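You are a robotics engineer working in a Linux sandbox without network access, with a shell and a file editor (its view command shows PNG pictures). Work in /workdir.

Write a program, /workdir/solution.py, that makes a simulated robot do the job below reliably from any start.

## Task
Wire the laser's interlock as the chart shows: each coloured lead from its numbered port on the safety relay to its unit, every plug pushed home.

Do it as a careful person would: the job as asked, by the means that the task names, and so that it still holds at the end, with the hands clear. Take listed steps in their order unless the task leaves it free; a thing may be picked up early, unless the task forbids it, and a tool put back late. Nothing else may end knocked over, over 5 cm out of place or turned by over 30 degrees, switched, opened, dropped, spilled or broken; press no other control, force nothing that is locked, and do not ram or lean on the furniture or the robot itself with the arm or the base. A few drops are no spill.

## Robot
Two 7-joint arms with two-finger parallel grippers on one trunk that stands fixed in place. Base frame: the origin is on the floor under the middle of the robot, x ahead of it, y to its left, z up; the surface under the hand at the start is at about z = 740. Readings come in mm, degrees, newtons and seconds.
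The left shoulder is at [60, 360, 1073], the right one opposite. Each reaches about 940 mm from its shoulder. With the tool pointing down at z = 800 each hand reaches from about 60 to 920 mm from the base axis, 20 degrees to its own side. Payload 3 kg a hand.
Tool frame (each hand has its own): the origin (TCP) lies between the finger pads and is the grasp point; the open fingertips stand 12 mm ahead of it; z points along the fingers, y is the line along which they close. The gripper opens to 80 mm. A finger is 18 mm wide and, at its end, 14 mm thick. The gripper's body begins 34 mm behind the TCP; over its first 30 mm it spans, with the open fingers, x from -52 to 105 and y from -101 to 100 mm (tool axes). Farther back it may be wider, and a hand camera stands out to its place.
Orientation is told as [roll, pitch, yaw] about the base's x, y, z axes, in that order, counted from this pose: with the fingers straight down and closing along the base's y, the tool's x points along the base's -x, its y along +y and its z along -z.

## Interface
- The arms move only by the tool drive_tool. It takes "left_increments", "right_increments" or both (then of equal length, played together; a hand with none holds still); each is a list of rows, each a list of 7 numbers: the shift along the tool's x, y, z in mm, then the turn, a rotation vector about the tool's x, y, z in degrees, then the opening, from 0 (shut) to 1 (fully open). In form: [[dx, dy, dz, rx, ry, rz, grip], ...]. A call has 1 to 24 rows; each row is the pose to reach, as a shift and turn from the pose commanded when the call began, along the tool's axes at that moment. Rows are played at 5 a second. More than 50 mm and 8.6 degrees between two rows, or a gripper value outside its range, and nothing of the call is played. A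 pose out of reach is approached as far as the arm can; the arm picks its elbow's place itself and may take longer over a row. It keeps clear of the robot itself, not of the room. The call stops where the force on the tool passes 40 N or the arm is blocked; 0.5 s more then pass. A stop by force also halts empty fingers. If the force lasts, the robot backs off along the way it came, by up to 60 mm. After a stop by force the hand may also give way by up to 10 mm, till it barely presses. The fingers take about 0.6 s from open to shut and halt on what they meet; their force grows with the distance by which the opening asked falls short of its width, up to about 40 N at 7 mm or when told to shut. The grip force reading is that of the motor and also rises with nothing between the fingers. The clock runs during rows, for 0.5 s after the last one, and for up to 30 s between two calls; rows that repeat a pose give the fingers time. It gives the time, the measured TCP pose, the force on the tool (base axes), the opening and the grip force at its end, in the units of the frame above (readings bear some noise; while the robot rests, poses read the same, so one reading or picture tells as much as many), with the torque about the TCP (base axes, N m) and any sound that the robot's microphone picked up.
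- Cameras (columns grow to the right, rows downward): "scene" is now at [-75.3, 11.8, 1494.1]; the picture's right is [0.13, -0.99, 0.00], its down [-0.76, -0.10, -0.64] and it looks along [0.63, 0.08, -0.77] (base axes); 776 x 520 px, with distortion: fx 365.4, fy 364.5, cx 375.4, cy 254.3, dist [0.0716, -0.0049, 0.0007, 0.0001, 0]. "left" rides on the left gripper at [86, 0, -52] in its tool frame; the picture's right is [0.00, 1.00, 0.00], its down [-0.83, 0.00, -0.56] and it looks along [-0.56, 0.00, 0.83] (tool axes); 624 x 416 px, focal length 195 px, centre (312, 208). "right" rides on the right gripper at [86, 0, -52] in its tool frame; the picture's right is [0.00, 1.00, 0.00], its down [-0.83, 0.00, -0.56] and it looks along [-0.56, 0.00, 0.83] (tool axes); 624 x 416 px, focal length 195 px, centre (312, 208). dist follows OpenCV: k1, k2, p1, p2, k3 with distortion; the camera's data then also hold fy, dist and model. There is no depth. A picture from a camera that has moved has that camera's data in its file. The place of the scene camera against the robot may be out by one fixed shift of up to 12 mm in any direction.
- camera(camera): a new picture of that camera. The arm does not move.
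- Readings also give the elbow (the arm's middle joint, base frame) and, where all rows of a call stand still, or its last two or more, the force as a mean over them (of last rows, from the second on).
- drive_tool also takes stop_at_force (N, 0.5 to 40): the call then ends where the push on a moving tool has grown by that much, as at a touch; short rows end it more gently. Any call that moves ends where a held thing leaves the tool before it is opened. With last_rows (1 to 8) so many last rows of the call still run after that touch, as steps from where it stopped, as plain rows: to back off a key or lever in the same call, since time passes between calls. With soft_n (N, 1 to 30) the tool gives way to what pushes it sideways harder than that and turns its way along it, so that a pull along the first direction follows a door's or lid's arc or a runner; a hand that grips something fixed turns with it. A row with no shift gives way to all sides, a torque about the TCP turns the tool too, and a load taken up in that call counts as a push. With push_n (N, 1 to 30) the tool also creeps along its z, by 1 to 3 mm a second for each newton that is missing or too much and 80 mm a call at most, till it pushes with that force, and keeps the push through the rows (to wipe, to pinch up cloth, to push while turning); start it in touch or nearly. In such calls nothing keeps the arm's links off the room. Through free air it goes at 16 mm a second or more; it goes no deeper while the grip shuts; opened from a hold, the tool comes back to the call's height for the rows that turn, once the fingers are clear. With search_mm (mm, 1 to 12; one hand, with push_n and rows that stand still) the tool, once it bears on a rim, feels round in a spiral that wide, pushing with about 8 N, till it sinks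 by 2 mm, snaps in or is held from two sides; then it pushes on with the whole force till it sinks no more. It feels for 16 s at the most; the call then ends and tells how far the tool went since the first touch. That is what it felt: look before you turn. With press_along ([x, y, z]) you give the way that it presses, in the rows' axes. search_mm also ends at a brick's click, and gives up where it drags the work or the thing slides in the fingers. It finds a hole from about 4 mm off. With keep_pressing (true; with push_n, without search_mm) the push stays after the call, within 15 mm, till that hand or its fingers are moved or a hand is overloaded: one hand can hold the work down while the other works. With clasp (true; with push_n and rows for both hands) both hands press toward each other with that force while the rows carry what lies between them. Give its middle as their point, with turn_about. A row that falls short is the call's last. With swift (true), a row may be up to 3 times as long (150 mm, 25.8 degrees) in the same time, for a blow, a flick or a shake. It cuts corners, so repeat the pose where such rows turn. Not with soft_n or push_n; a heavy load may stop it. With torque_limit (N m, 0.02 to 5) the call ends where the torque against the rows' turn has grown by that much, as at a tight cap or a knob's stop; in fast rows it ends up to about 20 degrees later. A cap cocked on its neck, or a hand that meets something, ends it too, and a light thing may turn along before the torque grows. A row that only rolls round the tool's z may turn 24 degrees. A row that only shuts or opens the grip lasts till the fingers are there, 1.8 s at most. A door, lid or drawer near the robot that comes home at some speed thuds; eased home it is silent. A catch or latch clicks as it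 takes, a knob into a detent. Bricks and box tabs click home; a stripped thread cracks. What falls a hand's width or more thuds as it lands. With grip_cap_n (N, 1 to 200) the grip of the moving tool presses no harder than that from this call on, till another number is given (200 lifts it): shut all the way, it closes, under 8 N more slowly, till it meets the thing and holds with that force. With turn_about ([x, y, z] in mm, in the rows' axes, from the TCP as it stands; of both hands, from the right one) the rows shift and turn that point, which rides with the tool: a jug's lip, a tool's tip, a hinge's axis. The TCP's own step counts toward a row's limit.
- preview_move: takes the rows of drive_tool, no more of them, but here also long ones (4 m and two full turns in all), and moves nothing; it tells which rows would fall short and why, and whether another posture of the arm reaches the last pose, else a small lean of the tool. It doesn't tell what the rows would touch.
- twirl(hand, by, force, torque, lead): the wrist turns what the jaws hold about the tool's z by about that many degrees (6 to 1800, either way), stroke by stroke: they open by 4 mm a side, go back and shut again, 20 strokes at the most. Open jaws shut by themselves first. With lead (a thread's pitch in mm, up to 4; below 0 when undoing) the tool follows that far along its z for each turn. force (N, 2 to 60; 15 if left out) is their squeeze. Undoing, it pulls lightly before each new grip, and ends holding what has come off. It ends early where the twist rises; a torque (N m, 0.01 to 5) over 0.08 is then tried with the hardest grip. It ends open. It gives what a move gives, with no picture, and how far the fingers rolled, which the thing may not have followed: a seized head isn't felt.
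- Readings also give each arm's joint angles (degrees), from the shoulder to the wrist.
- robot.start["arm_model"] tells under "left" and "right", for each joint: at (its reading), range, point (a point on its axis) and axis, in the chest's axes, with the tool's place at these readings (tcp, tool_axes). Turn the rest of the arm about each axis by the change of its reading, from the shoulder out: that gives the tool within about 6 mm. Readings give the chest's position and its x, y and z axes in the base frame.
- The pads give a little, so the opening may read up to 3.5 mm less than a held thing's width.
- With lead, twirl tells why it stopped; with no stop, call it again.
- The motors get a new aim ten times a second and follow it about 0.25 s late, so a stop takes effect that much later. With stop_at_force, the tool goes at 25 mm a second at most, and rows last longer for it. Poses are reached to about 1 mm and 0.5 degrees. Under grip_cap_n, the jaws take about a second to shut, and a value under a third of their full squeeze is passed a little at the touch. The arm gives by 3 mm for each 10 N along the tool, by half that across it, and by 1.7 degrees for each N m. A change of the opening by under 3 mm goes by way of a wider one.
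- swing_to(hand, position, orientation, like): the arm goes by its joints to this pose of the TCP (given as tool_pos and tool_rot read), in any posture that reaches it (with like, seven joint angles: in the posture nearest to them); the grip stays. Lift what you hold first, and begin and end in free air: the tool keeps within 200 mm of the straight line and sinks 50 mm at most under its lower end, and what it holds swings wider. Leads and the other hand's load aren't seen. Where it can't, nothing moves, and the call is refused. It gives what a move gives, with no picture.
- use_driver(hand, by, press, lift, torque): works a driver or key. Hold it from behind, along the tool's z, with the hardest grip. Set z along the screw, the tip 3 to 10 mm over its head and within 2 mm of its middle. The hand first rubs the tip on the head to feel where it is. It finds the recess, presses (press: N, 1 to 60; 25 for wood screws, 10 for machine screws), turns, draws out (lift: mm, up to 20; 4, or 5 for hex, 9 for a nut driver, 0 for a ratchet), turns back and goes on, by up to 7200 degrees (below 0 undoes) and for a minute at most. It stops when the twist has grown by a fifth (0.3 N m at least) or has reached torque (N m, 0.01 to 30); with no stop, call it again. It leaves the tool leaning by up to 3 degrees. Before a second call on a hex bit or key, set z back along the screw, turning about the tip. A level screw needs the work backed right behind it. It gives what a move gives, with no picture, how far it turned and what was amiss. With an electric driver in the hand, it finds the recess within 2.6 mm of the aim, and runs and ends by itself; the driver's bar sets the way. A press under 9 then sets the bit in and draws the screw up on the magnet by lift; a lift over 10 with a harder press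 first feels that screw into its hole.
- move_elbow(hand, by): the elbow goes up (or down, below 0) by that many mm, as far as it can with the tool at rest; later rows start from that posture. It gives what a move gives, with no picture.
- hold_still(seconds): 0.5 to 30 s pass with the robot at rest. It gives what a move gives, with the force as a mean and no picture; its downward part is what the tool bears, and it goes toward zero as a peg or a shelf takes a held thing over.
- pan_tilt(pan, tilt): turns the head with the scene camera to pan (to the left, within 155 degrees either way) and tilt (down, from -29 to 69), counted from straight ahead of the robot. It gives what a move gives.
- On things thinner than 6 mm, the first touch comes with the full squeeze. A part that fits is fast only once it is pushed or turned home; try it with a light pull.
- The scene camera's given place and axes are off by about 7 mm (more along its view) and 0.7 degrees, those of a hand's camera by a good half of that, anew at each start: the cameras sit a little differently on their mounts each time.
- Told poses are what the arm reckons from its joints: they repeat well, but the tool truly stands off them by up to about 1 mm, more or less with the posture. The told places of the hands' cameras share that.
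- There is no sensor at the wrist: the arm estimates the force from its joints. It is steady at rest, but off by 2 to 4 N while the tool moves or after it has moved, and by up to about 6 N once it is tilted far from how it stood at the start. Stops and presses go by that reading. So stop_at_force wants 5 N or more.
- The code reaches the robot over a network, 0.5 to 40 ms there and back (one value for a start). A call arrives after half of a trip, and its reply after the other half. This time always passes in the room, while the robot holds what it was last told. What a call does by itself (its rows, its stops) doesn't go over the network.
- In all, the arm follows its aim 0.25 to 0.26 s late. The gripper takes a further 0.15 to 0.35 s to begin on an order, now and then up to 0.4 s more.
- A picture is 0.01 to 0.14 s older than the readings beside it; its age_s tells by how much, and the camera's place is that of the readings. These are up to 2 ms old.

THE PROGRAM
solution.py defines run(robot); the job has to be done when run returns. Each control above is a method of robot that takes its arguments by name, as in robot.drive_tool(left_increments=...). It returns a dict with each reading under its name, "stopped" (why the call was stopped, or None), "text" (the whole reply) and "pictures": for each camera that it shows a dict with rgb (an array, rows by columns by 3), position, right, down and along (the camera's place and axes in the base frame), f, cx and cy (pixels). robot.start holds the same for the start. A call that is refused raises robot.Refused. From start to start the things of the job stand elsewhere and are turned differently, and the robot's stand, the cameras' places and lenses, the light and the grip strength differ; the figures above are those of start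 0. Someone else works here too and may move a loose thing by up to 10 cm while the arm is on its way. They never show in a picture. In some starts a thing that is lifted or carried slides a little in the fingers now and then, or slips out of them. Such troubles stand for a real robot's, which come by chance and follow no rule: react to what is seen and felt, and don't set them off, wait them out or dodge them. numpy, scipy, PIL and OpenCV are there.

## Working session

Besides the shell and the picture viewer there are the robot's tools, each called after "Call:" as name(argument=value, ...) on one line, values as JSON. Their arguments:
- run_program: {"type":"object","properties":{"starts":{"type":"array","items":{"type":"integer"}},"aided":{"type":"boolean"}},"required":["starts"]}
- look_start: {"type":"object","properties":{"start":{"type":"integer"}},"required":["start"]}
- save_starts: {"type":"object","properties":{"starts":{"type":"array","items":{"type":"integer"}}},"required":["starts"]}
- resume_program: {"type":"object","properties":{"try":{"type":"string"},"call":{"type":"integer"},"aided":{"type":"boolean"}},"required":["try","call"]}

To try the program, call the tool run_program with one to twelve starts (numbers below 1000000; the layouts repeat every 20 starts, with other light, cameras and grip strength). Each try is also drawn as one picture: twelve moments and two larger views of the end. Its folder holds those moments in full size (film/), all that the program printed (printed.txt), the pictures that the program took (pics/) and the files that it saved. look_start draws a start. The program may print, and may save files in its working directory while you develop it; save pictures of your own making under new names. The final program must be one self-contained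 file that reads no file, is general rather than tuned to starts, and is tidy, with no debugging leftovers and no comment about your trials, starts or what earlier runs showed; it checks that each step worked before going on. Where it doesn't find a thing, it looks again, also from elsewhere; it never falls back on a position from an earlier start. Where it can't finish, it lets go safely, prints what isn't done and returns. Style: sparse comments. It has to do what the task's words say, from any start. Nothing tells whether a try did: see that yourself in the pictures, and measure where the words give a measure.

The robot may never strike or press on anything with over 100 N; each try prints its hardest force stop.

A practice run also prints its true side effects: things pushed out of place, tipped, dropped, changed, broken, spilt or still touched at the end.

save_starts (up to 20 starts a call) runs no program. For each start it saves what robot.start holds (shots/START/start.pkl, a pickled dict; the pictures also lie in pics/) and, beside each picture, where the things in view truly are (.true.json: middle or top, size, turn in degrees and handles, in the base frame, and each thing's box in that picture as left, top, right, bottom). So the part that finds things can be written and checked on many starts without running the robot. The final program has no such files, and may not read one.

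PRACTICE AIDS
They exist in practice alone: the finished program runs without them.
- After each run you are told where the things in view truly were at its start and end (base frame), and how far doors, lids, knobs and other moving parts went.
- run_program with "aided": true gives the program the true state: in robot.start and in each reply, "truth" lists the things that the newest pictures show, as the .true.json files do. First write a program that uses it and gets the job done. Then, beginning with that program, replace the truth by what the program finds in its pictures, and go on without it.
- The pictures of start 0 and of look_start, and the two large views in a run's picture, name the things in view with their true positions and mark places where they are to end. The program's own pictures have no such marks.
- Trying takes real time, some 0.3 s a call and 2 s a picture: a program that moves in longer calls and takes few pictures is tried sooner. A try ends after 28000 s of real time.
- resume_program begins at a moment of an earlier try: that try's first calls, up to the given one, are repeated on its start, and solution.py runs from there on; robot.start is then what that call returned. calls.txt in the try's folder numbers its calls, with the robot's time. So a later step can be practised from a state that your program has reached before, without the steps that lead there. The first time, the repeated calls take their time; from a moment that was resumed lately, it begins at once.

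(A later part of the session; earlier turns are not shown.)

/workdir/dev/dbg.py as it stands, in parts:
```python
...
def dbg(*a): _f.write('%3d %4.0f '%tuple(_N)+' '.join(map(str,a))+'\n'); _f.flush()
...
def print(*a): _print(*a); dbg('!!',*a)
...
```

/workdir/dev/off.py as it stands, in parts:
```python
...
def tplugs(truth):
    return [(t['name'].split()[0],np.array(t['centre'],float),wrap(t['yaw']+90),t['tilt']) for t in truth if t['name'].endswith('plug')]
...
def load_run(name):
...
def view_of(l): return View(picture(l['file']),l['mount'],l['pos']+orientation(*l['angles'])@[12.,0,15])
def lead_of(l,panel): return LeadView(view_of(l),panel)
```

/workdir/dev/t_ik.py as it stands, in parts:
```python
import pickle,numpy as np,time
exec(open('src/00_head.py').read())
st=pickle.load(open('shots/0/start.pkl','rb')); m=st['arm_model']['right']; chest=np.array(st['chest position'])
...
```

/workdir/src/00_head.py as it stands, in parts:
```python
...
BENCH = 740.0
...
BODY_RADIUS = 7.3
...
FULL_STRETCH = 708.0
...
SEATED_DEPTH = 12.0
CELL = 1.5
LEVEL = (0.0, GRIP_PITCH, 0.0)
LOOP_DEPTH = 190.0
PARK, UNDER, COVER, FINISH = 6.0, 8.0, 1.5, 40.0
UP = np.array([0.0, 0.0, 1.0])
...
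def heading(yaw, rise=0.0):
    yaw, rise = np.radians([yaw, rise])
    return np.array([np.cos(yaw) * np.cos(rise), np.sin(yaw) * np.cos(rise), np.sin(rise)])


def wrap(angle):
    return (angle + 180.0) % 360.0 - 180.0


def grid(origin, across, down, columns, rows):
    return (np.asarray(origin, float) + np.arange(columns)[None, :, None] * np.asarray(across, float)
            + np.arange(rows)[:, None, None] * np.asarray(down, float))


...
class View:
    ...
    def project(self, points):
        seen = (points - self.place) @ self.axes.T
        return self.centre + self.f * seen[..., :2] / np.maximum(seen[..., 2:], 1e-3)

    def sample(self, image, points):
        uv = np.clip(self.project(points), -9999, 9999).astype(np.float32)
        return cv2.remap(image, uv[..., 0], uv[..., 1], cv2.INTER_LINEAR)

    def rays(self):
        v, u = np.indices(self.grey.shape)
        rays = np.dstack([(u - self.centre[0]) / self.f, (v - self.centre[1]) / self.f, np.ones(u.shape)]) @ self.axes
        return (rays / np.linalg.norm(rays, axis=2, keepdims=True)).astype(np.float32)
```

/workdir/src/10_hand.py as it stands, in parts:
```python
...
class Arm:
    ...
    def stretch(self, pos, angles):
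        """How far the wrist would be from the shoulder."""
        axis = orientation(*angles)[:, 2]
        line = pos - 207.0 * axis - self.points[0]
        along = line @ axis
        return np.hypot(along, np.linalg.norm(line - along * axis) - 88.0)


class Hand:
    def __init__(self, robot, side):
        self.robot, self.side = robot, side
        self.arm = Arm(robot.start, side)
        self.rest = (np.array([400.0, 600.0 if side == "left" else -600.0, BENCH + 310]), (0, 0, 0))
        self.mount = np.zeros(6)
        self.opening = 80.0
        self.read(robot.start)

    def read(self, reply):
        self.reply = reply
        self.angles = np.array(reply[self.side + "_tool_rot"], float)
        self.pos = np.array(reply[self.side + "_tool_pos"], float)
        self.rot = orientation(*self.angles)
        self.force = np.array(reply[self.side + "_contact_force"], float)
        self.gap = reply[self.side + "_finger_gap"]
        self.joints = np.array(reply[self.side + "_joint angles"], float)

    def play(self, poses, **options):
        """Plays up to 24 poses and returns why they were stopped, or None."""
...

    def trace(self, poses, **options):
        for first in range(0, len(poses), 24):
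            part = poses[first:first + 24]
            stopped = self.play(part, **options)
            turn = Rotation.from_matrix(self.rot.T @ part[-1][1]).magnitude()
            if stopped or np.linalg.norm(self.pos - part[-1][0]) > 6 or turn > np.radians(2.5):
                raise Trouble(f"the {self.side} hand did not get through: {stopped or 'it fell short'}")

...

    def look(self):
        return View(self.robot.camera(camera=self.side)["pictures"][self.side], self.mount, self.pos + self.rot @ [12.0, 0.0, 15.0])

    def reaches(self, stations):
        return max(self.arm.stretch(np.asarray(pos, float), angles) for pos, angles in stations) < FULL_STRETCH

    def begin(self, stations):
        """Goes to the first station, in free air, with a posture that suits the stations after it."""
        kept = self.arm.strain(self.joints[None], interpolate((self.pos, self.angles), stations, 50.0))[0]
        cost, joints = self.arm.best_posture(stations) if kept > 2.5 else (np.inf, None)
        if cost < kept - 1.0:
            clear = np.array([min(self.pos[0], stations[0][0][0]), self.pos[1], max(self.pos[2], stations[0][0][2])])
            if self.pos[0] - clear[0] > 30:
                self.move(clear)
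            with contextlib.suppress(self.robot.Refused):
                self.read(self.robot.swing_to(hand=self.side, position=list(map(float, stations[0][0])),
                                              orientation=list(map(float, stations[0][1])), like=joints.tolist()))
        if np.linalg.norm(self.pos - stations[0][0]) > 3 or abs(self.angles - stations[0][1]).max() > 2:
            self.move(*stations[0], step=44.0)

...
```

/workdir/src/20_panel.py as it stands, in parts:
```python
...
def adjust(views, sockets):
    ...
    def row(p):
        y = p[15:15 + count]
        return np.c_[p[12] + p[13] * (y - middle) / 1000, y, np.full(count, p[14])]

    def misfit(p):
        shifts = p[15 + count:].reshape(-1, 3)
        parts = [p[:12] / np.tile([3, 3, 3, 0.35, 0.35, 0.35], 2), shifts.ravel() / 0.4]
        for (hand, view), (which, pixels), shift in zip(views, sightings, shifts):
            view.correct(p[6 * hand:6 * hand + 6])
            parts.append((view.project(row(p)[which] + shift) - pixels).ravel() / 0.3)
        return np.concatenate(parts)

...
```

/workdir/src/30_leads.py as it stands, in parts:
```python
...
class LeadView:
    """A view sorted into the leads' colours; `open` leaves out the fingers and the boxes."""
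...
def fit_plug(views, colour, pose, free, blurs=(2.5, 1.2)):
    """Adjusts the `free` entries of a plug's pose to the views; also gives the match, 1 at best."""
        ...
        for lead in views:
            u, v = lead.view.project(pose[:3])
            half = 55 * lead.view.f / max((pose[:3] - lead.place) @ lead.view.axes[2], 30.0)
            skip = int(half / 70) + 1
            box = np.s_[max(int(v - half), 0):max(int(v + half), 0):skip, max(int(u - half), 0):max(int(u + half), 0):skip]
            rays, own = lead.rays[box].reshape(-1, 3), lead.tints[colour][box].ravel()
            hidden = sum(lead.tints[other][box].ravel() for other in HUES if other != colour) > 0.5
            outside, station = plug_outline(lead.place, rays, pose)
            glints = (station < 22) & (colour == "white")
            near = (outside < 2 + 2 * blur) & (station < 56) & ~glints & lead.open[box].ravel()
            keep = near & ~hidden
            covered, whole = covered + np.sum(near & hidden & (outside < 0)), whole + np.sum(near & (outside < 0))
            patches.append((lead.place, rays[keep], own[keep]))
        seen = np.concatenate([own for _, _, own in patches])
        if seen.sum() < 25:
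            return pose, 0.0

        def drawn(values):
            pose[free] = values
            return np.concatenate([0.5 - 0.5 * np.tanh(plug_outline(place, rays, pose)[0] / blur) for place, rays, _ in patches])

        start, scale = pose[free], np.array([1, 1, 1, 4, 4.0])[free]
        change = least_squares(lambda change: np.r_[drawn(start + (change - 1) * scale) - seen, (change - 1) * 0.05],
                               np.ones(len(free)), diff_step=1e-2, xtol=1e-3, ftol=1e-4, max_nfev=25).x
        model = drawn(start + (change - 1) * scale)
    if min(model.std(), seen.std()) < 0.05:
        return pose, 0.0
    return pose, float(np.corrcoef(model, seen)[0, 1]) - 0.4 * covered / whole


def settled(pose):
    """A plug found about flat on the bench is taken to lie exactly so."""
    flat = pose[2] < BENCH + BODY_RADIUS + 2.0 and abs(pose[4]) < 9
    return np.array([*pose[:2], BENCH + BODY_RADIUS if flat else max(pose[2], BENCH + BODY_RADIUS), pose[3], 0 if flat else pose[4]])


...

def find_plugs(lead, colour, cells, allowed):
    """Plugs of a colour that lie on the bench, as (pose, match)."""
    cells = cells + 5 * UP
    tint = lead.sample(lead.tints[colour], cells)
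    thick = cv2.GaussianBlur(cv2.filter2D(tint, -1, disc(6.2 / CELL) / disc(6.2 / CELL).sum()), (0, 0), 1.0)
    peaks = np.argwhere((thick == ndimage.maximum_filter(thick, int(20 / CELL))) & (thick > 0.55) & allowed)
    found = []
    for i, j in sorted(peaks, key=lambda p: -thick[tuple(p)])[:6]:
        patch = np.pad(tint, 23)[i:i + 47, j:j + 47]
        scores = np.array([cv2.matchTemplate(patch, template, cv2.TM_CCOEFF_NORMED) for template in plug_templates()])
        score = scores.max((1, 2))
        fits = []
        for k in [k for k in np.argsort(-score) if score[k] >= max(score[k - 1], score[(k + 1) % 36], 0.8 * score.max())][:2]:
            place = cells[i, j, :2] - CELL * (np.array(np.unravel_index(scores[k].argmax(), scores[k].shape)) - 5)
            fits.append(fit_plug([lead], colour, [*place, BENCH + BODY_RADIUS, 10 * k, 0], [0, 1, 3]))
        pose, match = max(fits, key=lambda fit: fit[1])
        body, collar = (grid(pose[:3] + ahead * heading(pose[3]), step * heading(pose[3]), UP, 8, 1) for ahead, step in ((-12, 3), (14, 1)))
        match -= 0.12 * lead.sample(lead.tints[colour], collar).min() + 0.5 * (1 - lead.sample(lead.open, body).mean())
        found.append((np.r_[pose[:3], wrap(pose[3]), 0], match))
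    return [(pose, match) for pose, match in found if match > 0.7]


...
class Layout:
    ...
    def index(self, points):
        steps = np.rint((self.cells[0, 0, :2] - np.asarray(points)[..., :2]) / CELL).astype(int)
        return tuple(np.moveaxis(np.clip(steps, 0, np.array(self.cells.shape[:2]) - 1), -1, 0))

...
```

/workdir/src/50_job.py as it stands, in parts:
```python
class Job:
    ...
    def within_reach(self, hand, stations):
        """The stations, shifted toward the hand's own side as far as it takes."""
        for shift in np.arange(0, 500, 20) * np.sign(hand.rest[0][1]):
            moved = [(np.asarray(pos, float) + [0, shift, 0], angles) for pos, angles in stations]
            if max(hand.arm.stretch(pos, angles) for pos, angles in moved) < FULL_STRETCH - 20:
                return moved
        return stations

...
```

```bash
cd /workdir && cat dev/t_white.py dev/t_lay.py dev/t_fit.py; ls runs/*/log.pkl; cat > tmp/wcrop.py <<'E'
exec(open('dev/off.py').read())
tiles=[]
for name in ('012_start3','012_start17','011_start0','011_start8','011_start13'):
    log,pan=load_run(name); n=0
    for k,l in enumerate(log):
        if l['tag']=='take' and l['colour']=='white' and abs(l['angles'][1])<5 and log[k-1]['tag']!='take':
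            v=view_of(l); T=[t for t in tplugs(l['truth']) if t[0]=='white']
            t=min(T,key=lambda t:abs(t[1][1]-(l['pos'][1]-45))+abs(t[1][0]-l['pos'][0]+45))
            u,w=v.project(t[1]).astype(int); im=np.pad(v.rgb,((50,50),(50,50),(0,0)))[w+10:w+90,u+10:u+90].astype(np.uint8)
            ld=LeadView(v,pan); m=(np.pad(ld.tints['white'],50)[w+10:w+90,u+10:u+90]*255).astype(np.uint8)
            tiles.append(cv2.resize(np.vstack([im,np.dstack([m]*3)]),None,fx=2,fy=2,interpolation=cv2.INTER_CUBIC)); n+=1
            if n>=(7 if name[:3]=='012' else 2): break
tiles+=[tiles[0]*0]*(-len(tiles)%10)
cv2.imwrite('tmp/w.png',np.vstack([np.hstack(tiles[i:i+10]) for i in range(0,len(tiles),10)])[...,::-1])
E
python3 tmp/wcrop.py
```

```text
exec(open('/workdir/dev/off.py').read())
tiles=[]; M=[]
for r in sys.argv[1:]:
    log,P=load_run(r)
    S=[l for l in log if l['tag'] in('survey',)]
    for l in S:
        L=None
        for c,p,y,t in tplugs(l['truth']):
            if p[2]>755 or abs(y)>100: continue
            L=L or lead_of(l,P)
            p=p-5*heading(y); u,v=L.view.project(p).astype(int)
            if not(20<u<604 and 20<v<300) or abs(p[1]-l['pos'][1])>310: continue
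            pose,m=fit_plug([L],c,[*p[:2],BENCH+BODY_RADIUS,y,0],[0,1,3])
            b=np.s_[v-20:v+20,u-20:u+20]
            M.append((m,c,r,l['n'],np.vstack([L.view.rgb[b][...,::-1],np.dstack([(L.tints[c]*L.open)[b]*255]*3)]).astype(np.uint8)))
M.sort(key=lambda m:m[0]); print([(round(m[0],2),m[1],m[2][-2:],m[3]) for m in M[:24]])
tiles=[m[4] for m in M[:24]]; n=12
cv2.imwrite('/workdir/tmp/a.png',cv2.resize(np.vstack([np.hstack(tiles[i:i+n]) for i in range(0,len(tiles),n)]),None,fx=4,fy=4,interpolation=cv2.INTER_NEAREST))
exec(open('/workdir/dev/off.py').read())
ENDS={'green': [1, 'DOOR'], 'red': ['STOP', 2], 'orange': [3, 'BEACON'], 'white': ['KEY', 4], 'blue': [5, 'SHUTTER']}
_fp=find_plugs; MS={}
def find_plugs(*a):
    r=_fp(*a)
    for p,m in r: MS[tuple(p)]=m
    return r
def same(q,p,y): return (np.linalg.norm(q[:2]-p[:2])<14 and abs(wrap(q[3]-y))<25) or (abs(y)>100 and np.linalg.norm(q[:2]-p[:2])<20 and abs(wrap(q[3]-y-180))<25)
tot=miss=false=0; errs=[]; ms=[]
for r in sys.argv[1:]:
    log,P=load_run(r)
    S=[l for l in log if l['tag']=='survey']
    for a,b in zip(S[::2],S[1::2]):
        t=time.process_time(); V=[lead_of(l,P) for l in (a,b)]
        lay=Layout(V,P,{c:a['seated']&set(e) for c,e in ENDS.items()}); t=time.process_time()-t
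        T={(c,tuple(p)):(y,ti) for l in (a,b) for c,p,y,ti in tplugs(l['truth'] or [])}
        T=[(c,np.array(p)-5*heading(y),y,ti) for (c,p),(y,ti) in T.items() if not (p[0]>P.face-25 and p[2]>770)]
        o=np.array([P.face,P.sockets[3][1],740])
        for c,p,y,ti in T:
            tot+=1; m=[q for q in lay.plugs[c] if same(q,p,y)]
            if not m: miss+=1; print(r,b['n'],'MISS',c,(p-o).round(),y,ti)
            else: ms.append(MS[tuple(m[0])]); errs.append([*(m[0][:2]-p[:2]),wrap(m[0][3]-y)])
        for c in COLOURS:
            for q in lay.plugs[c]:
                if not any(c==d and same(q,p,y) for d,p,y,_ in T): false+=1; print(r,b['n'],'FALSE',c,(q[:3]-o).round(),round(q[3]),round(MS[tuple(q)],2))
print(np.sort(ms)[:12]*100,tot,miss,false,'cpu',t,np.percentile(np.abs(errs),[50,95,100],axis=0))
exec(open('/workdir/dev/off.py').read())
E={}
for r in sys.argv[1:]:
    log,P=load_run(r)
    S=[l for l in log if l['tag']=='take']
    for a,b in zip(S,S[1:]):
        if b['n']-a['n']!=2 or abs(a['pos'][2]-b['pos'][2])>3: continue
        V=[lead_of(l,P) for l in (a,b)]
        for c,p,y,t in tplugs(a['truth']):
            if p[2]>765 or abs(y)>100 or abs(p[1]-(a['pos'][1]+b['pos'][1])/2)>130 or not -10<a['pos'][0]-p[0]<90: continue
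            p=p-5*heading(y)
            pose,m=fit_plug(V,c,[p[0]+2,p[1]-2,BENCH+BODY_RADIUS,y+3,0],[0,1,2,3,4],(6,2.5,1.2))
            e=pose[:3]-p; E.setdefault(c=='white',[]).append([e@heading(y),e@heading(y+90),e[2],wrap(pose[3]-y),pose[4],m*100])
for k,v in E.items(): print(k,len(v),'\n',np.percentile(v,[0,10,50,90,100],axis=0))
runs/002_start0/log.pkl
runs/003_start0/log.pkl
runs/004_start0/log.pkl
runs/005_start0/log.pkl
runs/005_start1/log.pkl
runs/005_start10/log.pkl
runs/005_start16/log.pkl
runs/005_start19/log.pkl
runs/005_start4/log.pkl
runs/005_start5/log.pkl
runs/005_start7/log.pkl
runs/006_start0/log.pkl
runs/006_start16/log.pkl
runs/006_start5/log.pkl
runs/007_start0/log.pkl
runs/008_start0/log.pkl
runs/009_start0/log.pkl
runs/010_start11/log.pkl
runs/010_start2/log.pkl
runs/010_start8/log.pkl
runs/011_start0/log.pkl
runs/011_start11/log.pkl
runs/011_start13/log.pkl
runs/011_start8/log.pkl
runs/012_start17/log.pkl
runs/012_start3/log.pkl
```

View /workdir/tmp/w.png

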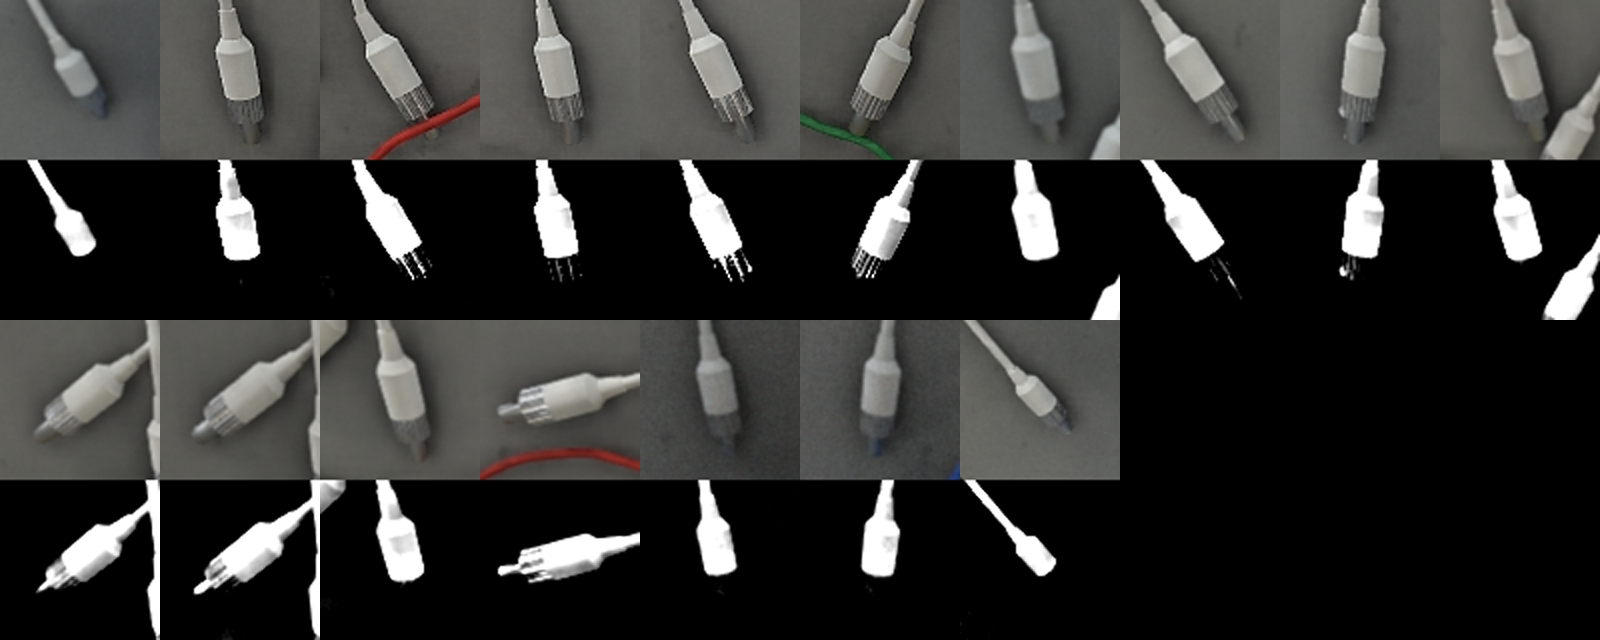

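```bash
cd /workdir && cat > tmp/seatstat.py <<'E'
import re,glob,sys,numpy as np
rows=[]
for f in sorted(sum([glob.glob(f'/workdir/runs/{a}*/dbg.txt') for a in sys.argv[1:]],[])):
    L=open(f).read().split('\n')
    for i,l in enumerate(L):
        m=re.search(r'held \[(\S+), (\S+)\] back (\S+) truth \(array\(\[(.*?)\]\), (\S+), (\d+)',l)
        if not m: continue
        h,mt,back=map(float,m.groups()[:3]); t=np.array([float(x) for x in m.group(4).split(',')])
        seq=[]
        for k in L[i+1:i+7]:
            if 'play' in k: 
                p=re.search(r'\} \[(.*?)\]',k).group(1).split(); seq.append(('S' if 'search' in k else 'P' if 'push_n' in k else 'f')+'%.0f'%(float(p[0])+33.5+t[0])+('*' if 'snap' in k else ''))
            elif 'OFF' not in k: break
        close=[k for k in L[max(0,i-12):i] if ' close ' in k]
        ct=re.findall(r', (\d+)\)\]',close[-1]) if close else '?'
        rows.append((f.split('/')[3],h-t[2],t[0]-(back-33.5),t[1],float(m.group(5)),int(m.group(6)),ct,back,' '.join(seq)))
print(len(rows))
print('h err',np.percentile([r[1] for r in rows if abs(r[1])<5],[0,10,50,90,100]).round(1),'shift',np.percentile([r[2] for r in rows],[0,10,50,90,100]).round(1))
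from collections import Counter
print('tilt',sorted(Counter(r[5] for r in rows).items()),'yaw',sorted(Counter(r[4] for r in rows).items()))
for r in rows:
    if 'S' in r[-1] or (r[-1] and '*' not in r[-1]) or abs(r[5]-90)>1 or abs(r[2])>3.5: print(r[0],'dh %.1f dx %.1f y %.1f'%r[1:4],*r[4:])
E
python3 tmp/seatstat.py 010 011 012 | head -70
```

```text
114
h err [-2.7 -1.7 -0.5  1.1  3.8] shift [-7.4 -0.9  0.4  3.5 12.8]
tilt [(76, 1), (78, 1), (80, 2), (81, 2), (82, 3), (84, 3), (88, 7), (89, 9), (90, 50), (91, 23), (92, 4), (93, 4), (94, 1), (95, 1), (96, 1), (97, 1), (99, 1)] yaw [(-180.0, 3), (-179.0, 1), (-4.0, 2), (-3.0, 2), (-2.0, 4), (-1.0, 20), (0.0, 72), (1.0, 9), (2.0, 1)]
011_start0 dh 0.3 dx -0.6 y 0.5 0.0 88 ['88'] 35.0 f-1 S7 P12*
011_start0 dh -0.5 dx -1.7 y -0.3 0.0 91 ['90'] 35.0 f1 S12* P12
011_start11 dh -0.4 dx 12.8 y 0.3 -180.0 92 ['90'] 42.5 f17 P23*
011_start11 dh -0.9 dx 8.1 y 0.0 -180.0 92 ['90'] 35.0 f9 S20 P22*
011_start13 dh -1.7 dx 0.4 y 0.1 0.0 89 ['90'] 35.0 f2 S13* P14
011_start13 dh -0.7 dx 0.9 y 0.2 -1.0 91 ['90'] 35.0 f2 S10 P14*
011_start8 dh -2.7 dx 1.3 y -0.7 0.0 92 ['88'] 35.0 f1 S14* P15
011_start8 dh -0.8 dx 0.2 y 0.6 -1.0 94 ['90'] 35.0 f1 S9 P14*
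012_start1 dh 1.0 dx 3.7 y -0.3 -2.0 95 ['90'] 35.0 f1 S10 P14*
012_start1 dh -0.3 dx 4.5 y -0.2 0.0 93 ['90'] 35.0 f1 S8 P10 P11
012_start1 dh 0.4 dx 2.7 y 0.0 0.0 92 ['90'] 35.0 f1 S10 P15*
012_start1 dh 0.5 dx 4.1 y -0.6 0.0 90 ['90'] 35.0 f0 S10 P14*
012_start14 dh -0.8 dx 1.5 y 0.1 0.0 88 ['88'] 35.0 
012_start14 dh -0.7 dx 3.5 y 0.9 -2.0 97 ['92'] 42.5 
012_start14 dh -0.1 dx 1.9 y -0.4 0.0 88 ['88'] 35.0 f10 P15*
012_start15 dh 0.3 dx 5.4 y -0.1 1.0 91 ['90'] 35.0 
012_start15 dh -1.1 dx 1.0 y -0.5 0.0 91 ['90'] 35.0 f1 S13* P15
012_start17 dh 1.5 dx 6.3 y 0.6 2.0 96 ['90'] 42.5 f7 S14* P15 P15
012_start17 dh 0.2 dx 4.2 y -0.3 0.0 88 ['89'] 42.5 f7 S13* P14 P14
012_start17 dh 1.2 dx 6.4 y 0.4 0.0 90 ['89'] 35.0 f8 S12* P13 P13
012_start17 dh 1.1 dx 2.8 y -0.2 -2.0 91 ['88'] 42.5 f1 S13* P14
012_start17 dh 1.8 dx 1.1 y 0.5 0.0 80 ['80'] 38.5 
012_start17 dh 0.6 dx -0.5 y 0.1 0.0 80 ['80'] 35.0 
012_start17 dh 0.7 dx 1.4 y -0.0 -3.0 81 ['81'] 35.0 
012_start17 dh 2.0 dx 1.3 y 0.7 -3.0 82 ['81'] 35.0 
012_start17 dh 3.0 dx 4.5 y 0.6 -4.0 76 ['79'] 35.0 
012_start17 dh 0.3 dx -0.5 y 0.7 -4.0 81 ['81'] 38.5 
012_start17 dh 3.8 dx 5.0 y 0.7 -2.0 78 ['76'] 38.5 
012_start3 dh 0.6 dx -0.3 y -0.2 -1.0 99 ['90'] 35.0 f0 S7 P10 P11
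012_start3 dh -2.0 dx 0.6 y 0.4 0.0 84 ['84'] 35.0 
012_start3 dh -0.7 dx -0.7 y 0.1 0.0 88 ['87'] 35.0 
012_start3 dh 0.9 dx 0.3 y 0.1 0.0 84 ['83'] 35.0 
012_start3 dh 2.3 dx -0.1 y -0.2 0.0 88 ['82'] 35.0 
012_start3 dh 0.0 dx -0.8 y 0.1 0.0 88 ['87'] 35.0 
012_start3 dh 1.0 dx 0.8 y -0.2 0.0 84 ['82'] 35.0 
012_start3 dh 1.3 dx 0.2 y -0.3 0.0 82 ['82'] 35.0 
012_start3 dh 1.6 dx -0.3 y 0.2 0.0 82 ['82'] 38.5 
012_start3 dh 0.2 dx -7.4 y -0.0 -179.0 93 ['90'] 35.0 
012_start5 dh -0.6 dx 1.8 y 0.7 0.0 90 ['90'] 35.0 f-0 S10 P13*
012_start5 dh -1.2 dx 0.9 y 0.5 1.0 90 ['90'] 35.0 f8
012_start9 dh -1.1 dx 1.3 y 0.4 0.0 93 ['90'] 35.0 f0 S9 P13*
012_start9 dh -0.1 dx 0.0 y 0.3 1.0 93 ['90'] 35.0 f8 P13*
012_start9 dh -0.7 dx -0.1 y -0.3 -1.0 89 ['90'] 38.5 f3 S9 P10 P10
```

```bash
cd /workdir && python3 - <<'E'
def sub(path,*pairs):
    s=open(path).read()
    for a,b in pairs:
        assert s.count(a)==1,(path,a,s.count(a))
        s=s.replace(a,b)
    open(path,'w').write(s)
open('dev/sub.py','w').write('''def sub(path,*pairs):
    s=open('/workdir/'+path).read()
    for a,b in pairs:
        assert s.count(a)==1,(path,a,s.count(a))
        s=s.replace(a,b)
    open('/workdir/'+path,'w').write(s)
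''')
sub('src/10_hand.py',
("        self.opening = 80.0\n        self.read(robot.start)","        self.opening = 80.0\n        self.snapped = False\n        self.read(robot.start)"),
("        self.reply = reply\n","        self.reply = reply\n        self.snapped |= \"snap\" in reply.get(\"text\", \"\")\n"),
("""    def trace(self, poses, **options):
        for first in range(0, len(poses), 24):
            part = poses[first:first + 24]
            stopped = self.play(part, **options)
            turn = Rotation.from_matrix(self.rot.T @ part[-1][1]).magnitude()
            if stopped or np.linalg.norm(self.pos - part[-1][0]) > 6 or turn > np.radians(2.5):
""","""    def miss(self, pos, rot):
        return max(np.linalg.norm(self.pos - pos), 140 * Rotation.from_matrix(self.rot.T @ rot).magnitude())

    def trace(self, poses):
        for first in range(0, len(poses), 24):
            part = poses[first:first + 24]
            stopped = self.play(part)
            if not stopped and 5 < self.miss(*part[-1]) < 20:
                self.settle()
                stopped = self.play(part[-1:])
            if stopped or self.miss(*part[-1]) > 6:
"""),
("""    def look(self):
        return""","""    def settle(self):
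        self.read(self.robot.hold_still(seconds=0.5))

    def look(self):
        self.settle()
        return"""),
("""    def begin(self, stations):""","""    def within_reach(self, stations):
        \"\"\"The stations, shifted toward the hand's own side as far as it takes.\"\"\"
        for shift in np.arange(0, 500, 20) * np.sign(self.rest[0][1]):
            moved = [(np.asarray(pos, float) + [0, shift, 0], angles) for pos, angles in stations]
            if self.reaches(moved, 20):
                return moved
        return stations

    def begin(self, stations):"""),
("""    def reaches(self, stations):
        return max(self.arm.stretch(np.asarray(pos, float), angles) for pos, angles in stations) < FULL_STRETCH
""","""    def reaches(self, stations, spare=0):
        return all(self.arm.stretch(np.asarray(pos, float), angles) < FULL_STRETCH - spare for pos, angles in stations)
"""))
sub('src/20_panel.py',("np.tile([3, 3, 3, 0.35, 0.35, 0.35], 2), shifts.ravel() / 0.4]","np.tile([4, 4, 6, 0.45, 0.45, 0.45], 2), shifts.ravel() / 0.6]"))
sub('src/30_leads.py',
("""            glints = (station < 22) & (colour == "white")
            near = (outside < 2 + 2 * blur) & (station < 56) & ~glints & lead.open[box].ravel()
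""","""            weight = np.where((station < 23) & (colour == "white"), GLINT_WEIGHT, 1.0)
            near = (outside < 2 + 2 * blur) & (station < 56) & lead.open[box].ravel()
"""),
("""            patches.append((lead.place, rays[keep], own[keep]))
        seen = np.concatenate([own for _, _, own in patches])
""","""            patches.append((lead.place, rays[keep], own[keep], weight[keep]))
        seen, weight = (np.concatenate([patch[k] for patch in patches]) for k in (2, 3))
"""),
("for place, rays, _ in patches])","for place, rays, *_ in patches])"),
("np.r_[drawn(start + (change - 1) * scale) - seen, (change - 1) * 0.05]","np.r_[weight * (drawn(start + (change - 1) * scale) - seen), (change - 1) * 0.05]"),
("    return pose, float(np.corrcoef(model, seen)[0, 1]) - 0.4 * covered / whole","    spread = np.cov(model, seen, aweights=weight ** 2)\n    return pose, float(spread[0, 1] / np.sqrt(spread[0, 0] * spread[1, 1])) - 0.4 * covered / whole"),
('''def find_plugs(lead, colour, cells, allowed):''','''def plausibility(lead, colour, pose):
    """What speaks against a fitted plug: no cable behind it, its colour ahead of it, or its body out of view."""
    fans = pose[:3] - 24 * heading(pose[3]) - np.array([15, 22, 29])[:, None, None] * [heading(pose[3] + a) for a in range(-52, 53, 4)]
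    tail = np.minimum(sum(lead.sample(tint, fans) * (1 if name == colour else 0.5) for name, tint in lead.tints.items()), 1)
    body, collar = (grid(pose[:3] + ahead * heading(pose[3]), step * heading(pose[3]), UP, 8, 1) for ahead, step in ((-12, 3), (14, 1)))
    return -0.2 * (1 - tail.max(1).mean()) - 0.12 * lead.sample(lead.tints[colour], collar).min() - 0.5 * (1 - lead.sample(lead.open, body).mean())


def find_plugs(lead, colour, cells, allowed):'''),
("""score[(k + 1) % 36], 0.8 * score.max())][:2]:""","""score[(k + 1) % 36], 0.75 * score.max())][:2]:"""),
("""            fits.append(fit_plug([lead], colour, [*place, BENCH + BODY_RADIUS, 10 * k, 0], [0, 1, 3]))
        pose, match = max(fits, key=lambda fit: fit[1])
        body, collar = (grid(pose[:3] + ahead * heading(pose[3]), step * heading(pose[3]), UP, 8, 1) for ahead, step in ((-12, 3), (14, 1)))
        match -= 0.12 * lead.sample(lead.tints[colour], collar).min() + 0.5 * (1 - lead.sample(lead.open, body).mean())
        found.append((np.r_[pose[:3], wrap(pose[3]), 0], match))
""","""            pose, match = fit_plug([lead], colour, [*place, BENCH + BODY_RADIUS, 10 * k, 0], [0, 1, 3])
            fits.append((np.r_[pose[:3], wrap(pose[3]), 0], match + plausibility(lead, colour, pose)))
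        found.append(max(fits, key=lambda fit: fit[1]))
"""))
sub('src/00_head.py',("CELL = 1.5\n","CELL = 1.5\nGLINT_WEIGHT = 0.35\n"))
s=open('dev/t_lay.py').read().replace("or (abs(y)>100 and","or (abs(y)>100 and").replace("(p-o).round(),y,ti)","(p-o).round(),round(y),ti)")
open('dev/t_lay.py','w').write(s)
E
(timeout 570 python3 dev/t_lay.py 012_start3 012_start17 > tmp/l1.txt 2>&1 &
timeout 570 python3 dev/t_lay.py 011_start0 011_start8 011_start11 011_start13 > tmp/l2.txt 2>&1; wait); sleep 20; cat tmp/l1.txt tmp/l2.txt | cut -c1-200
```

```text
012_start3 983 MISS white [-28.   6.  20.] -134 52
012_start3 990 MISS white [-28.   6.  20.] -134 52
012_start3 1033 MISS white [-237.   59.    7.] -61 90
012_start3 1049 MISS white [-237.   59.    7.] -61 90
012_start3 1065 MISS white [-237.   59.    7.] -61 90
012_start3 1081 MISS white [-237.   59.    7.] -61 90
012_start3 1097 MISS white [-237.   59.    7.] -61 90
012_start3 1113 MISS white [-237.   59.    7.] -61 90
012_start17 528 MISS white [-212.    9.    8.] -55 88
[71.4 71.8 72.1 75.  75.1 75.7 75.7 75.9 77.1 77.3 77.4 77.7] 237 9 0 cpu 0.4679342590000033 [[  0.6   1.    0.7]
 [  3.3   5.5   6.8]
 [  8.    9.3 179.9]]
011_start13 36 MISS white [  -2. -477.    7.] 31 90
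011_start13 175 MISS white [  -2. -477.    7.] 31 90
[70.6 72.9 78.7 78.8 79.5 79.8 79.8 79.9 80.4 82.3 82.8 85.2] 265 2 0 cpu 0.7101562519999973 [[  0.9   0.8   0.4]
 [  2.1   2.4   1.7]
 [  8.    9.1 179.9]]
```

```bash
cd /workdir && (python3 dev/t_fit.py 012_start3 012_start17 011_start0 011_start8 011_start11 011_start13 > tmp/l1.txt 2>&1 &) ; cat > tmp/dbgmiss.py <<'E'
exec(open('/workdir/dev/off.py').read())
tiles=[]
for r,n,q in (('011_start13',36,(-2,-477)),('012_start3',1033,(-237,59)),('012_start17',528,(-212,9))):
    log,P=load_run(r); k=[l['n'] for l in log].index(n); o=np.array([P.face,P.sockets[3][1]])
    for l in log[k-1:k+1]:
        for c,p,y,t in tplugs(l['truth']):
            if np.linalg.norm(p[:2]-o-q)<10:
                L=lead_of(l,P); p=p-5*heading(y); pose,m=fit_plug([L],c,[*p[:2],747.3,y,0],[0,1,3]); print(r,l['side'],round(m,2),round(plausibility(L,c,pose),2),pose[:3]-p)
                u,v=L.view.project(p).astype(int); pad=lambda a:np.pad(a,((60,60),(60,60),(0,0)))[v+20:v+100,u+20:u+100]
                tiles.append(np.vstack([pad(L.view.rgb[...,::-1]),pad(np.dstack([(L.tints[c]*(0.4+0.6*L.open))*255]*3))]).astype(np.uint8))
cv2.imwrite('tmp/a.png',cv2.resize(np.hstack([t for t in tiles if t.shape==(160,80,3)]),None,fx=3,fy=3,interpolation=cv2.INTER_NEAREST))
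E
python3 tmp/dbgmiss.py; sleep 45; cat tmp/l1.txt
```

```text
011_start13 left 0.0 -0.7 [0.  0.  0.3]
011_start13 right 0.97 -0.26 [ 0.  -2.   0.3]
012_start3 left 0.63 -0.07 [ 12.3 -25.7   0.3]
012_start3 right 0.0 -0.7 [0.  0.  0.3]
012_start17 left 0.68 -0.0 [  8.4 -15.4  -0.7]
012_start17 right 0.89 -0.2 [ 1.  -1.5 -0.7]
False 86 
 [[-2.4 -2.  -2.6 -5.4 -6.5 77.2]
 [-1.  -1.2 -1.  -1.  -2.6 95.8]
 [ 0.1 -0.5  0.1 -0.1 -1.1 96.8]
 [ 1.3  0.3  0.9  0.6  1.6 97.4]
 [ 2.   2.4  3.7  2.   2.8 97.9]]
True 95 
 [[ -1.7  -2.3  -5.7  -1.9 -24.4  78.9]
 [ -0.6  -1.3  -1.6  -0.4 -11.   88.7]
 [  0.3  -0.6   0.1   0.6  -5.9  93.6]
 [  1.4   0.3   1.3   4.2  -0.1  97. ]
 [  4.3   1.4   2.1   6.2   1.4  97.5]]
```

View /workdir/tmp/a.png

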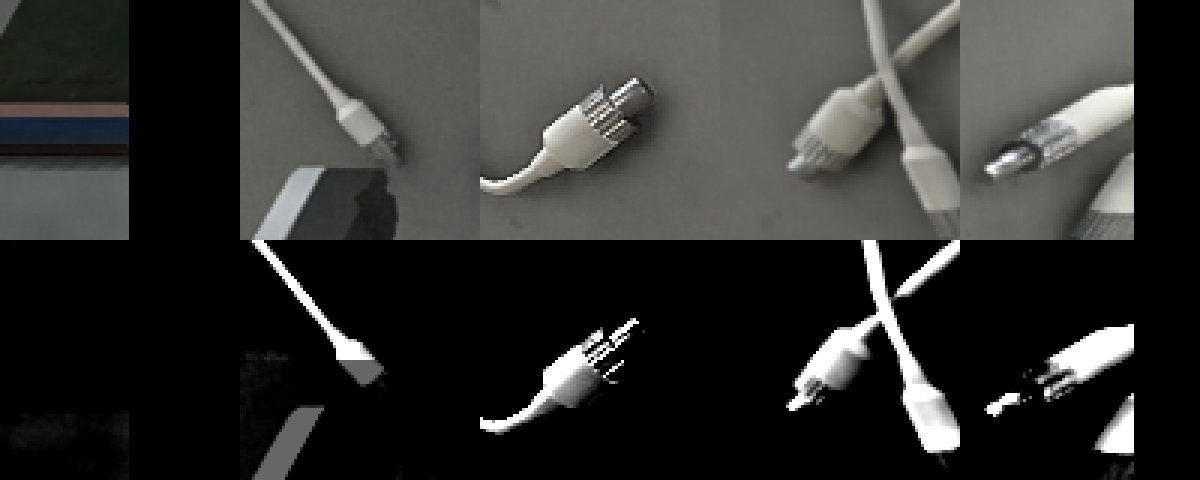

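```bash
cd /workdir && sed -i 's/wrap(pose\[3\]-y),pose\[4\],m\*100/wrap(pose[3]-y),pose[4]-(t-90),t-90,m*100/; s/E.setdefault(c==.white.,\[\])/E.setdefault((c=="white",abs(t-90)>2),[])/' dev/t_fit.py && python3 dev/t_fit.py 012_start3 012_start17 011_start0 011_start8 011_start11 011_start13
```

```text
(False, False) 86 
 [[-2.4 -2.  -2.6 -5.4 -6.5 -2.  77.2]
 [-1.  -1.2 -1.  -1.  -2.6  0.  95.8]
 [ 0.1 -0.5  0.1 -0.1 -0.9  0.  96.8]
 [ 1.3  0.3  0.9  0.6  1.6  0.  97.4]
 [ 2.   2.4  3.7  2.   2.8  0.  97.9]]
(True, False) 58 
 [[ -1.3  -2.3  -5.7  -1.9 -24.4  -2.   78.9]
 [ -0.4  -1.5  -2.2  -0.5  -7.2   0.   88.8]
 [  0.4  -0.8  -0.3   0.5  -2.2   0.   93.6]
 [  1.8  -0.    0.8   2.1   0.6   0.   97. ]
 [  4.3   0.7   1.2   6.2   1.4   0.   97.5]]
(True, True) 37 
 [[ -1.7  -1.2  -2.7  -0.8  -2.9 -14.   85.6]
 [ -1.   -0.9   0.   -0.2  -1.9 -12.   88. ]
 [ -0.1  -0.3   0.8   2.8   1.   -9.   93.1]
 [  0.6   0.4   1.6   4.4   2.1  -7.   96.9]
 [  1.    1.4   2.1   5.    2.5  -3.   97.2]]
```

```bash
cd /workdir && cat > dev/t_take.py <<'E'
exec(open('/workdir/dev/off.py').read())
E={}
for r in sys.argv[1:]:
    log,P=load_run(r)
    for a,b,c in zip(log,log[1:],log[2:]):
        if not all(l['tag']=='take' for l in(a,b,c)) or abs(a['pos'][2]-b['pos'][2])>3 or c['angles'][1]>-10: continue
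        V=[lead_of(l,P) for l in (a,b,c)]; col=a['colour']
        _,p,y,t=min([t for t in tplugs(a['truth']) if t[0]==col],key=lambda t:np.linalg.norm(t[1][:2]-c['pos'][:2]))
        if abs(wrap(y-c['angles'][2]))>60: continue
        p=p-5*heading(y)
        pose,m=fit_plug(V[:2],col,[p[0]+2,p[1]-2,BENCH+BODY_RADIUS,y+3,0],[0,1,2,3,4],(6,2.5,1.2))
        ch,m2=fit_plug(V[2:],col,settled(pose),[0,1,3]); d=np.linalg.norm(ch[:2]-pose[:2])
        p3,m3=fit_plug(V,col,settled(pose),[0,1,2,3,4],(2.5,1.2))
        e=p3[:3]-p; row=[e@heading(y),e@heading(y+90),e[2],wrap(p3[3]-y),p3[4]-(t-90),pose[4]-(t-90),d,m*100,m2*100,m3*100]
        E.setdefault(col=='white',[]).append(row)
        if m2<0.8 or d>4 or abs(row[4])>5: print(r,c['n'],col,t,np.array(row))
print('along side z yaw rise3 rise2 shift m m2 m3')
for k,v in E.items(): print(k,len(v),'\n',np.percentile(v,[0,10,50,90,100],axis=0))
E
python3 dev/t_take.py 012_start3 012_start17 011_start0 011_start8 011_start11 011_start13
```

```text
012_start3 934 white 90 [ 1.9 -0.8  0.9 -0.4  0.7  0.8 15.9 91.3 84.7 89.6]
012_start17 536 white 88 [ 0.6 -1.   0.9  0.9 -2.  -6.9 16.9 93.9 77.1 87.3]
012_start17 552 white 88 [ 0.5 -0.9  0.1  1.5 -2.6 -5.  15.3 93.1 81.6 89.5]
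012_start17 863 white 78 [-0.1  0.3  0.7  4.4  1.6  1.5  3.8 89.6 70.2 88.2]
012_start17 880 white 90 [ 0.8 -1.5  1.3  1.4 -5.2 -6.   5.6 94.2 91.  93.9]
012_start17 897 white 78 [-0.1  0.3  1.   4.4  1.4  1.   4.5 90.1 66.3 89.4]
012_start17 929 white 78 [-0.5  0.3  1.9  4.3  0.8  1.1  5.7 89.6 69.3 89. ]
012_start17 961 white 78 [-0.1  0.2  1.4  4.5  1.6  1.8  4.6 89.9 69.3 89. ]
012_start17 978 white 90 [  0.4  -1.1  -0.3   4.2 -17.7 -24.4   7.7  92.5  90.5  93. ]
012_start17 995 white 78 [-0.3  0.3  1.2  4.4  1.2  1.   4.3 89.6 69.7 88.8]
along side z yaw rise3 rise2 shift m m2 m3
False 53 
 [[-2.4 -1.7 -1.4 -2.1 -2.5 -5.2  0.1 95.  95.7 95. ]
 [-1.  -1.3 -0.8 -0.7 -1.8 -2.5  0.4 95.9 96.9 95.9]
 [ 0.1 -0.5  0.1 -0.1 -0.1 -1.1  1.  96.8 97.6 96.5]
 [ 1.2 -0.1  0.6  0.3  1.9  1.5  2.1 97.4 98.1 97.2]
 [ 1.7  0.6  2.5  0.7  3.8  2.8  3.6 97.7 98.4 97.6]]
True 39 
 [[ -1.6  -1.5  -1.   -0.8 -17.7 -24.4   0.   86.5  66.3  86.3]
 [ -0.9  -1.2  -0.3  -0.3  -2.1  -4.9   0.4  89.6  70.1  88.3]
 [ -0.   -0.7   0.7   0.3  -0.    0.1   1.1  94.2  94.3  94.1]
 [  1.    0.3   1.4   4.4   1.6   1.6   6.1  97.1  97.2  97.1]
 [  2.1   1.3   1.9   5.1   2.5   2.5  16.9  98.   97.5  97.8]]
```

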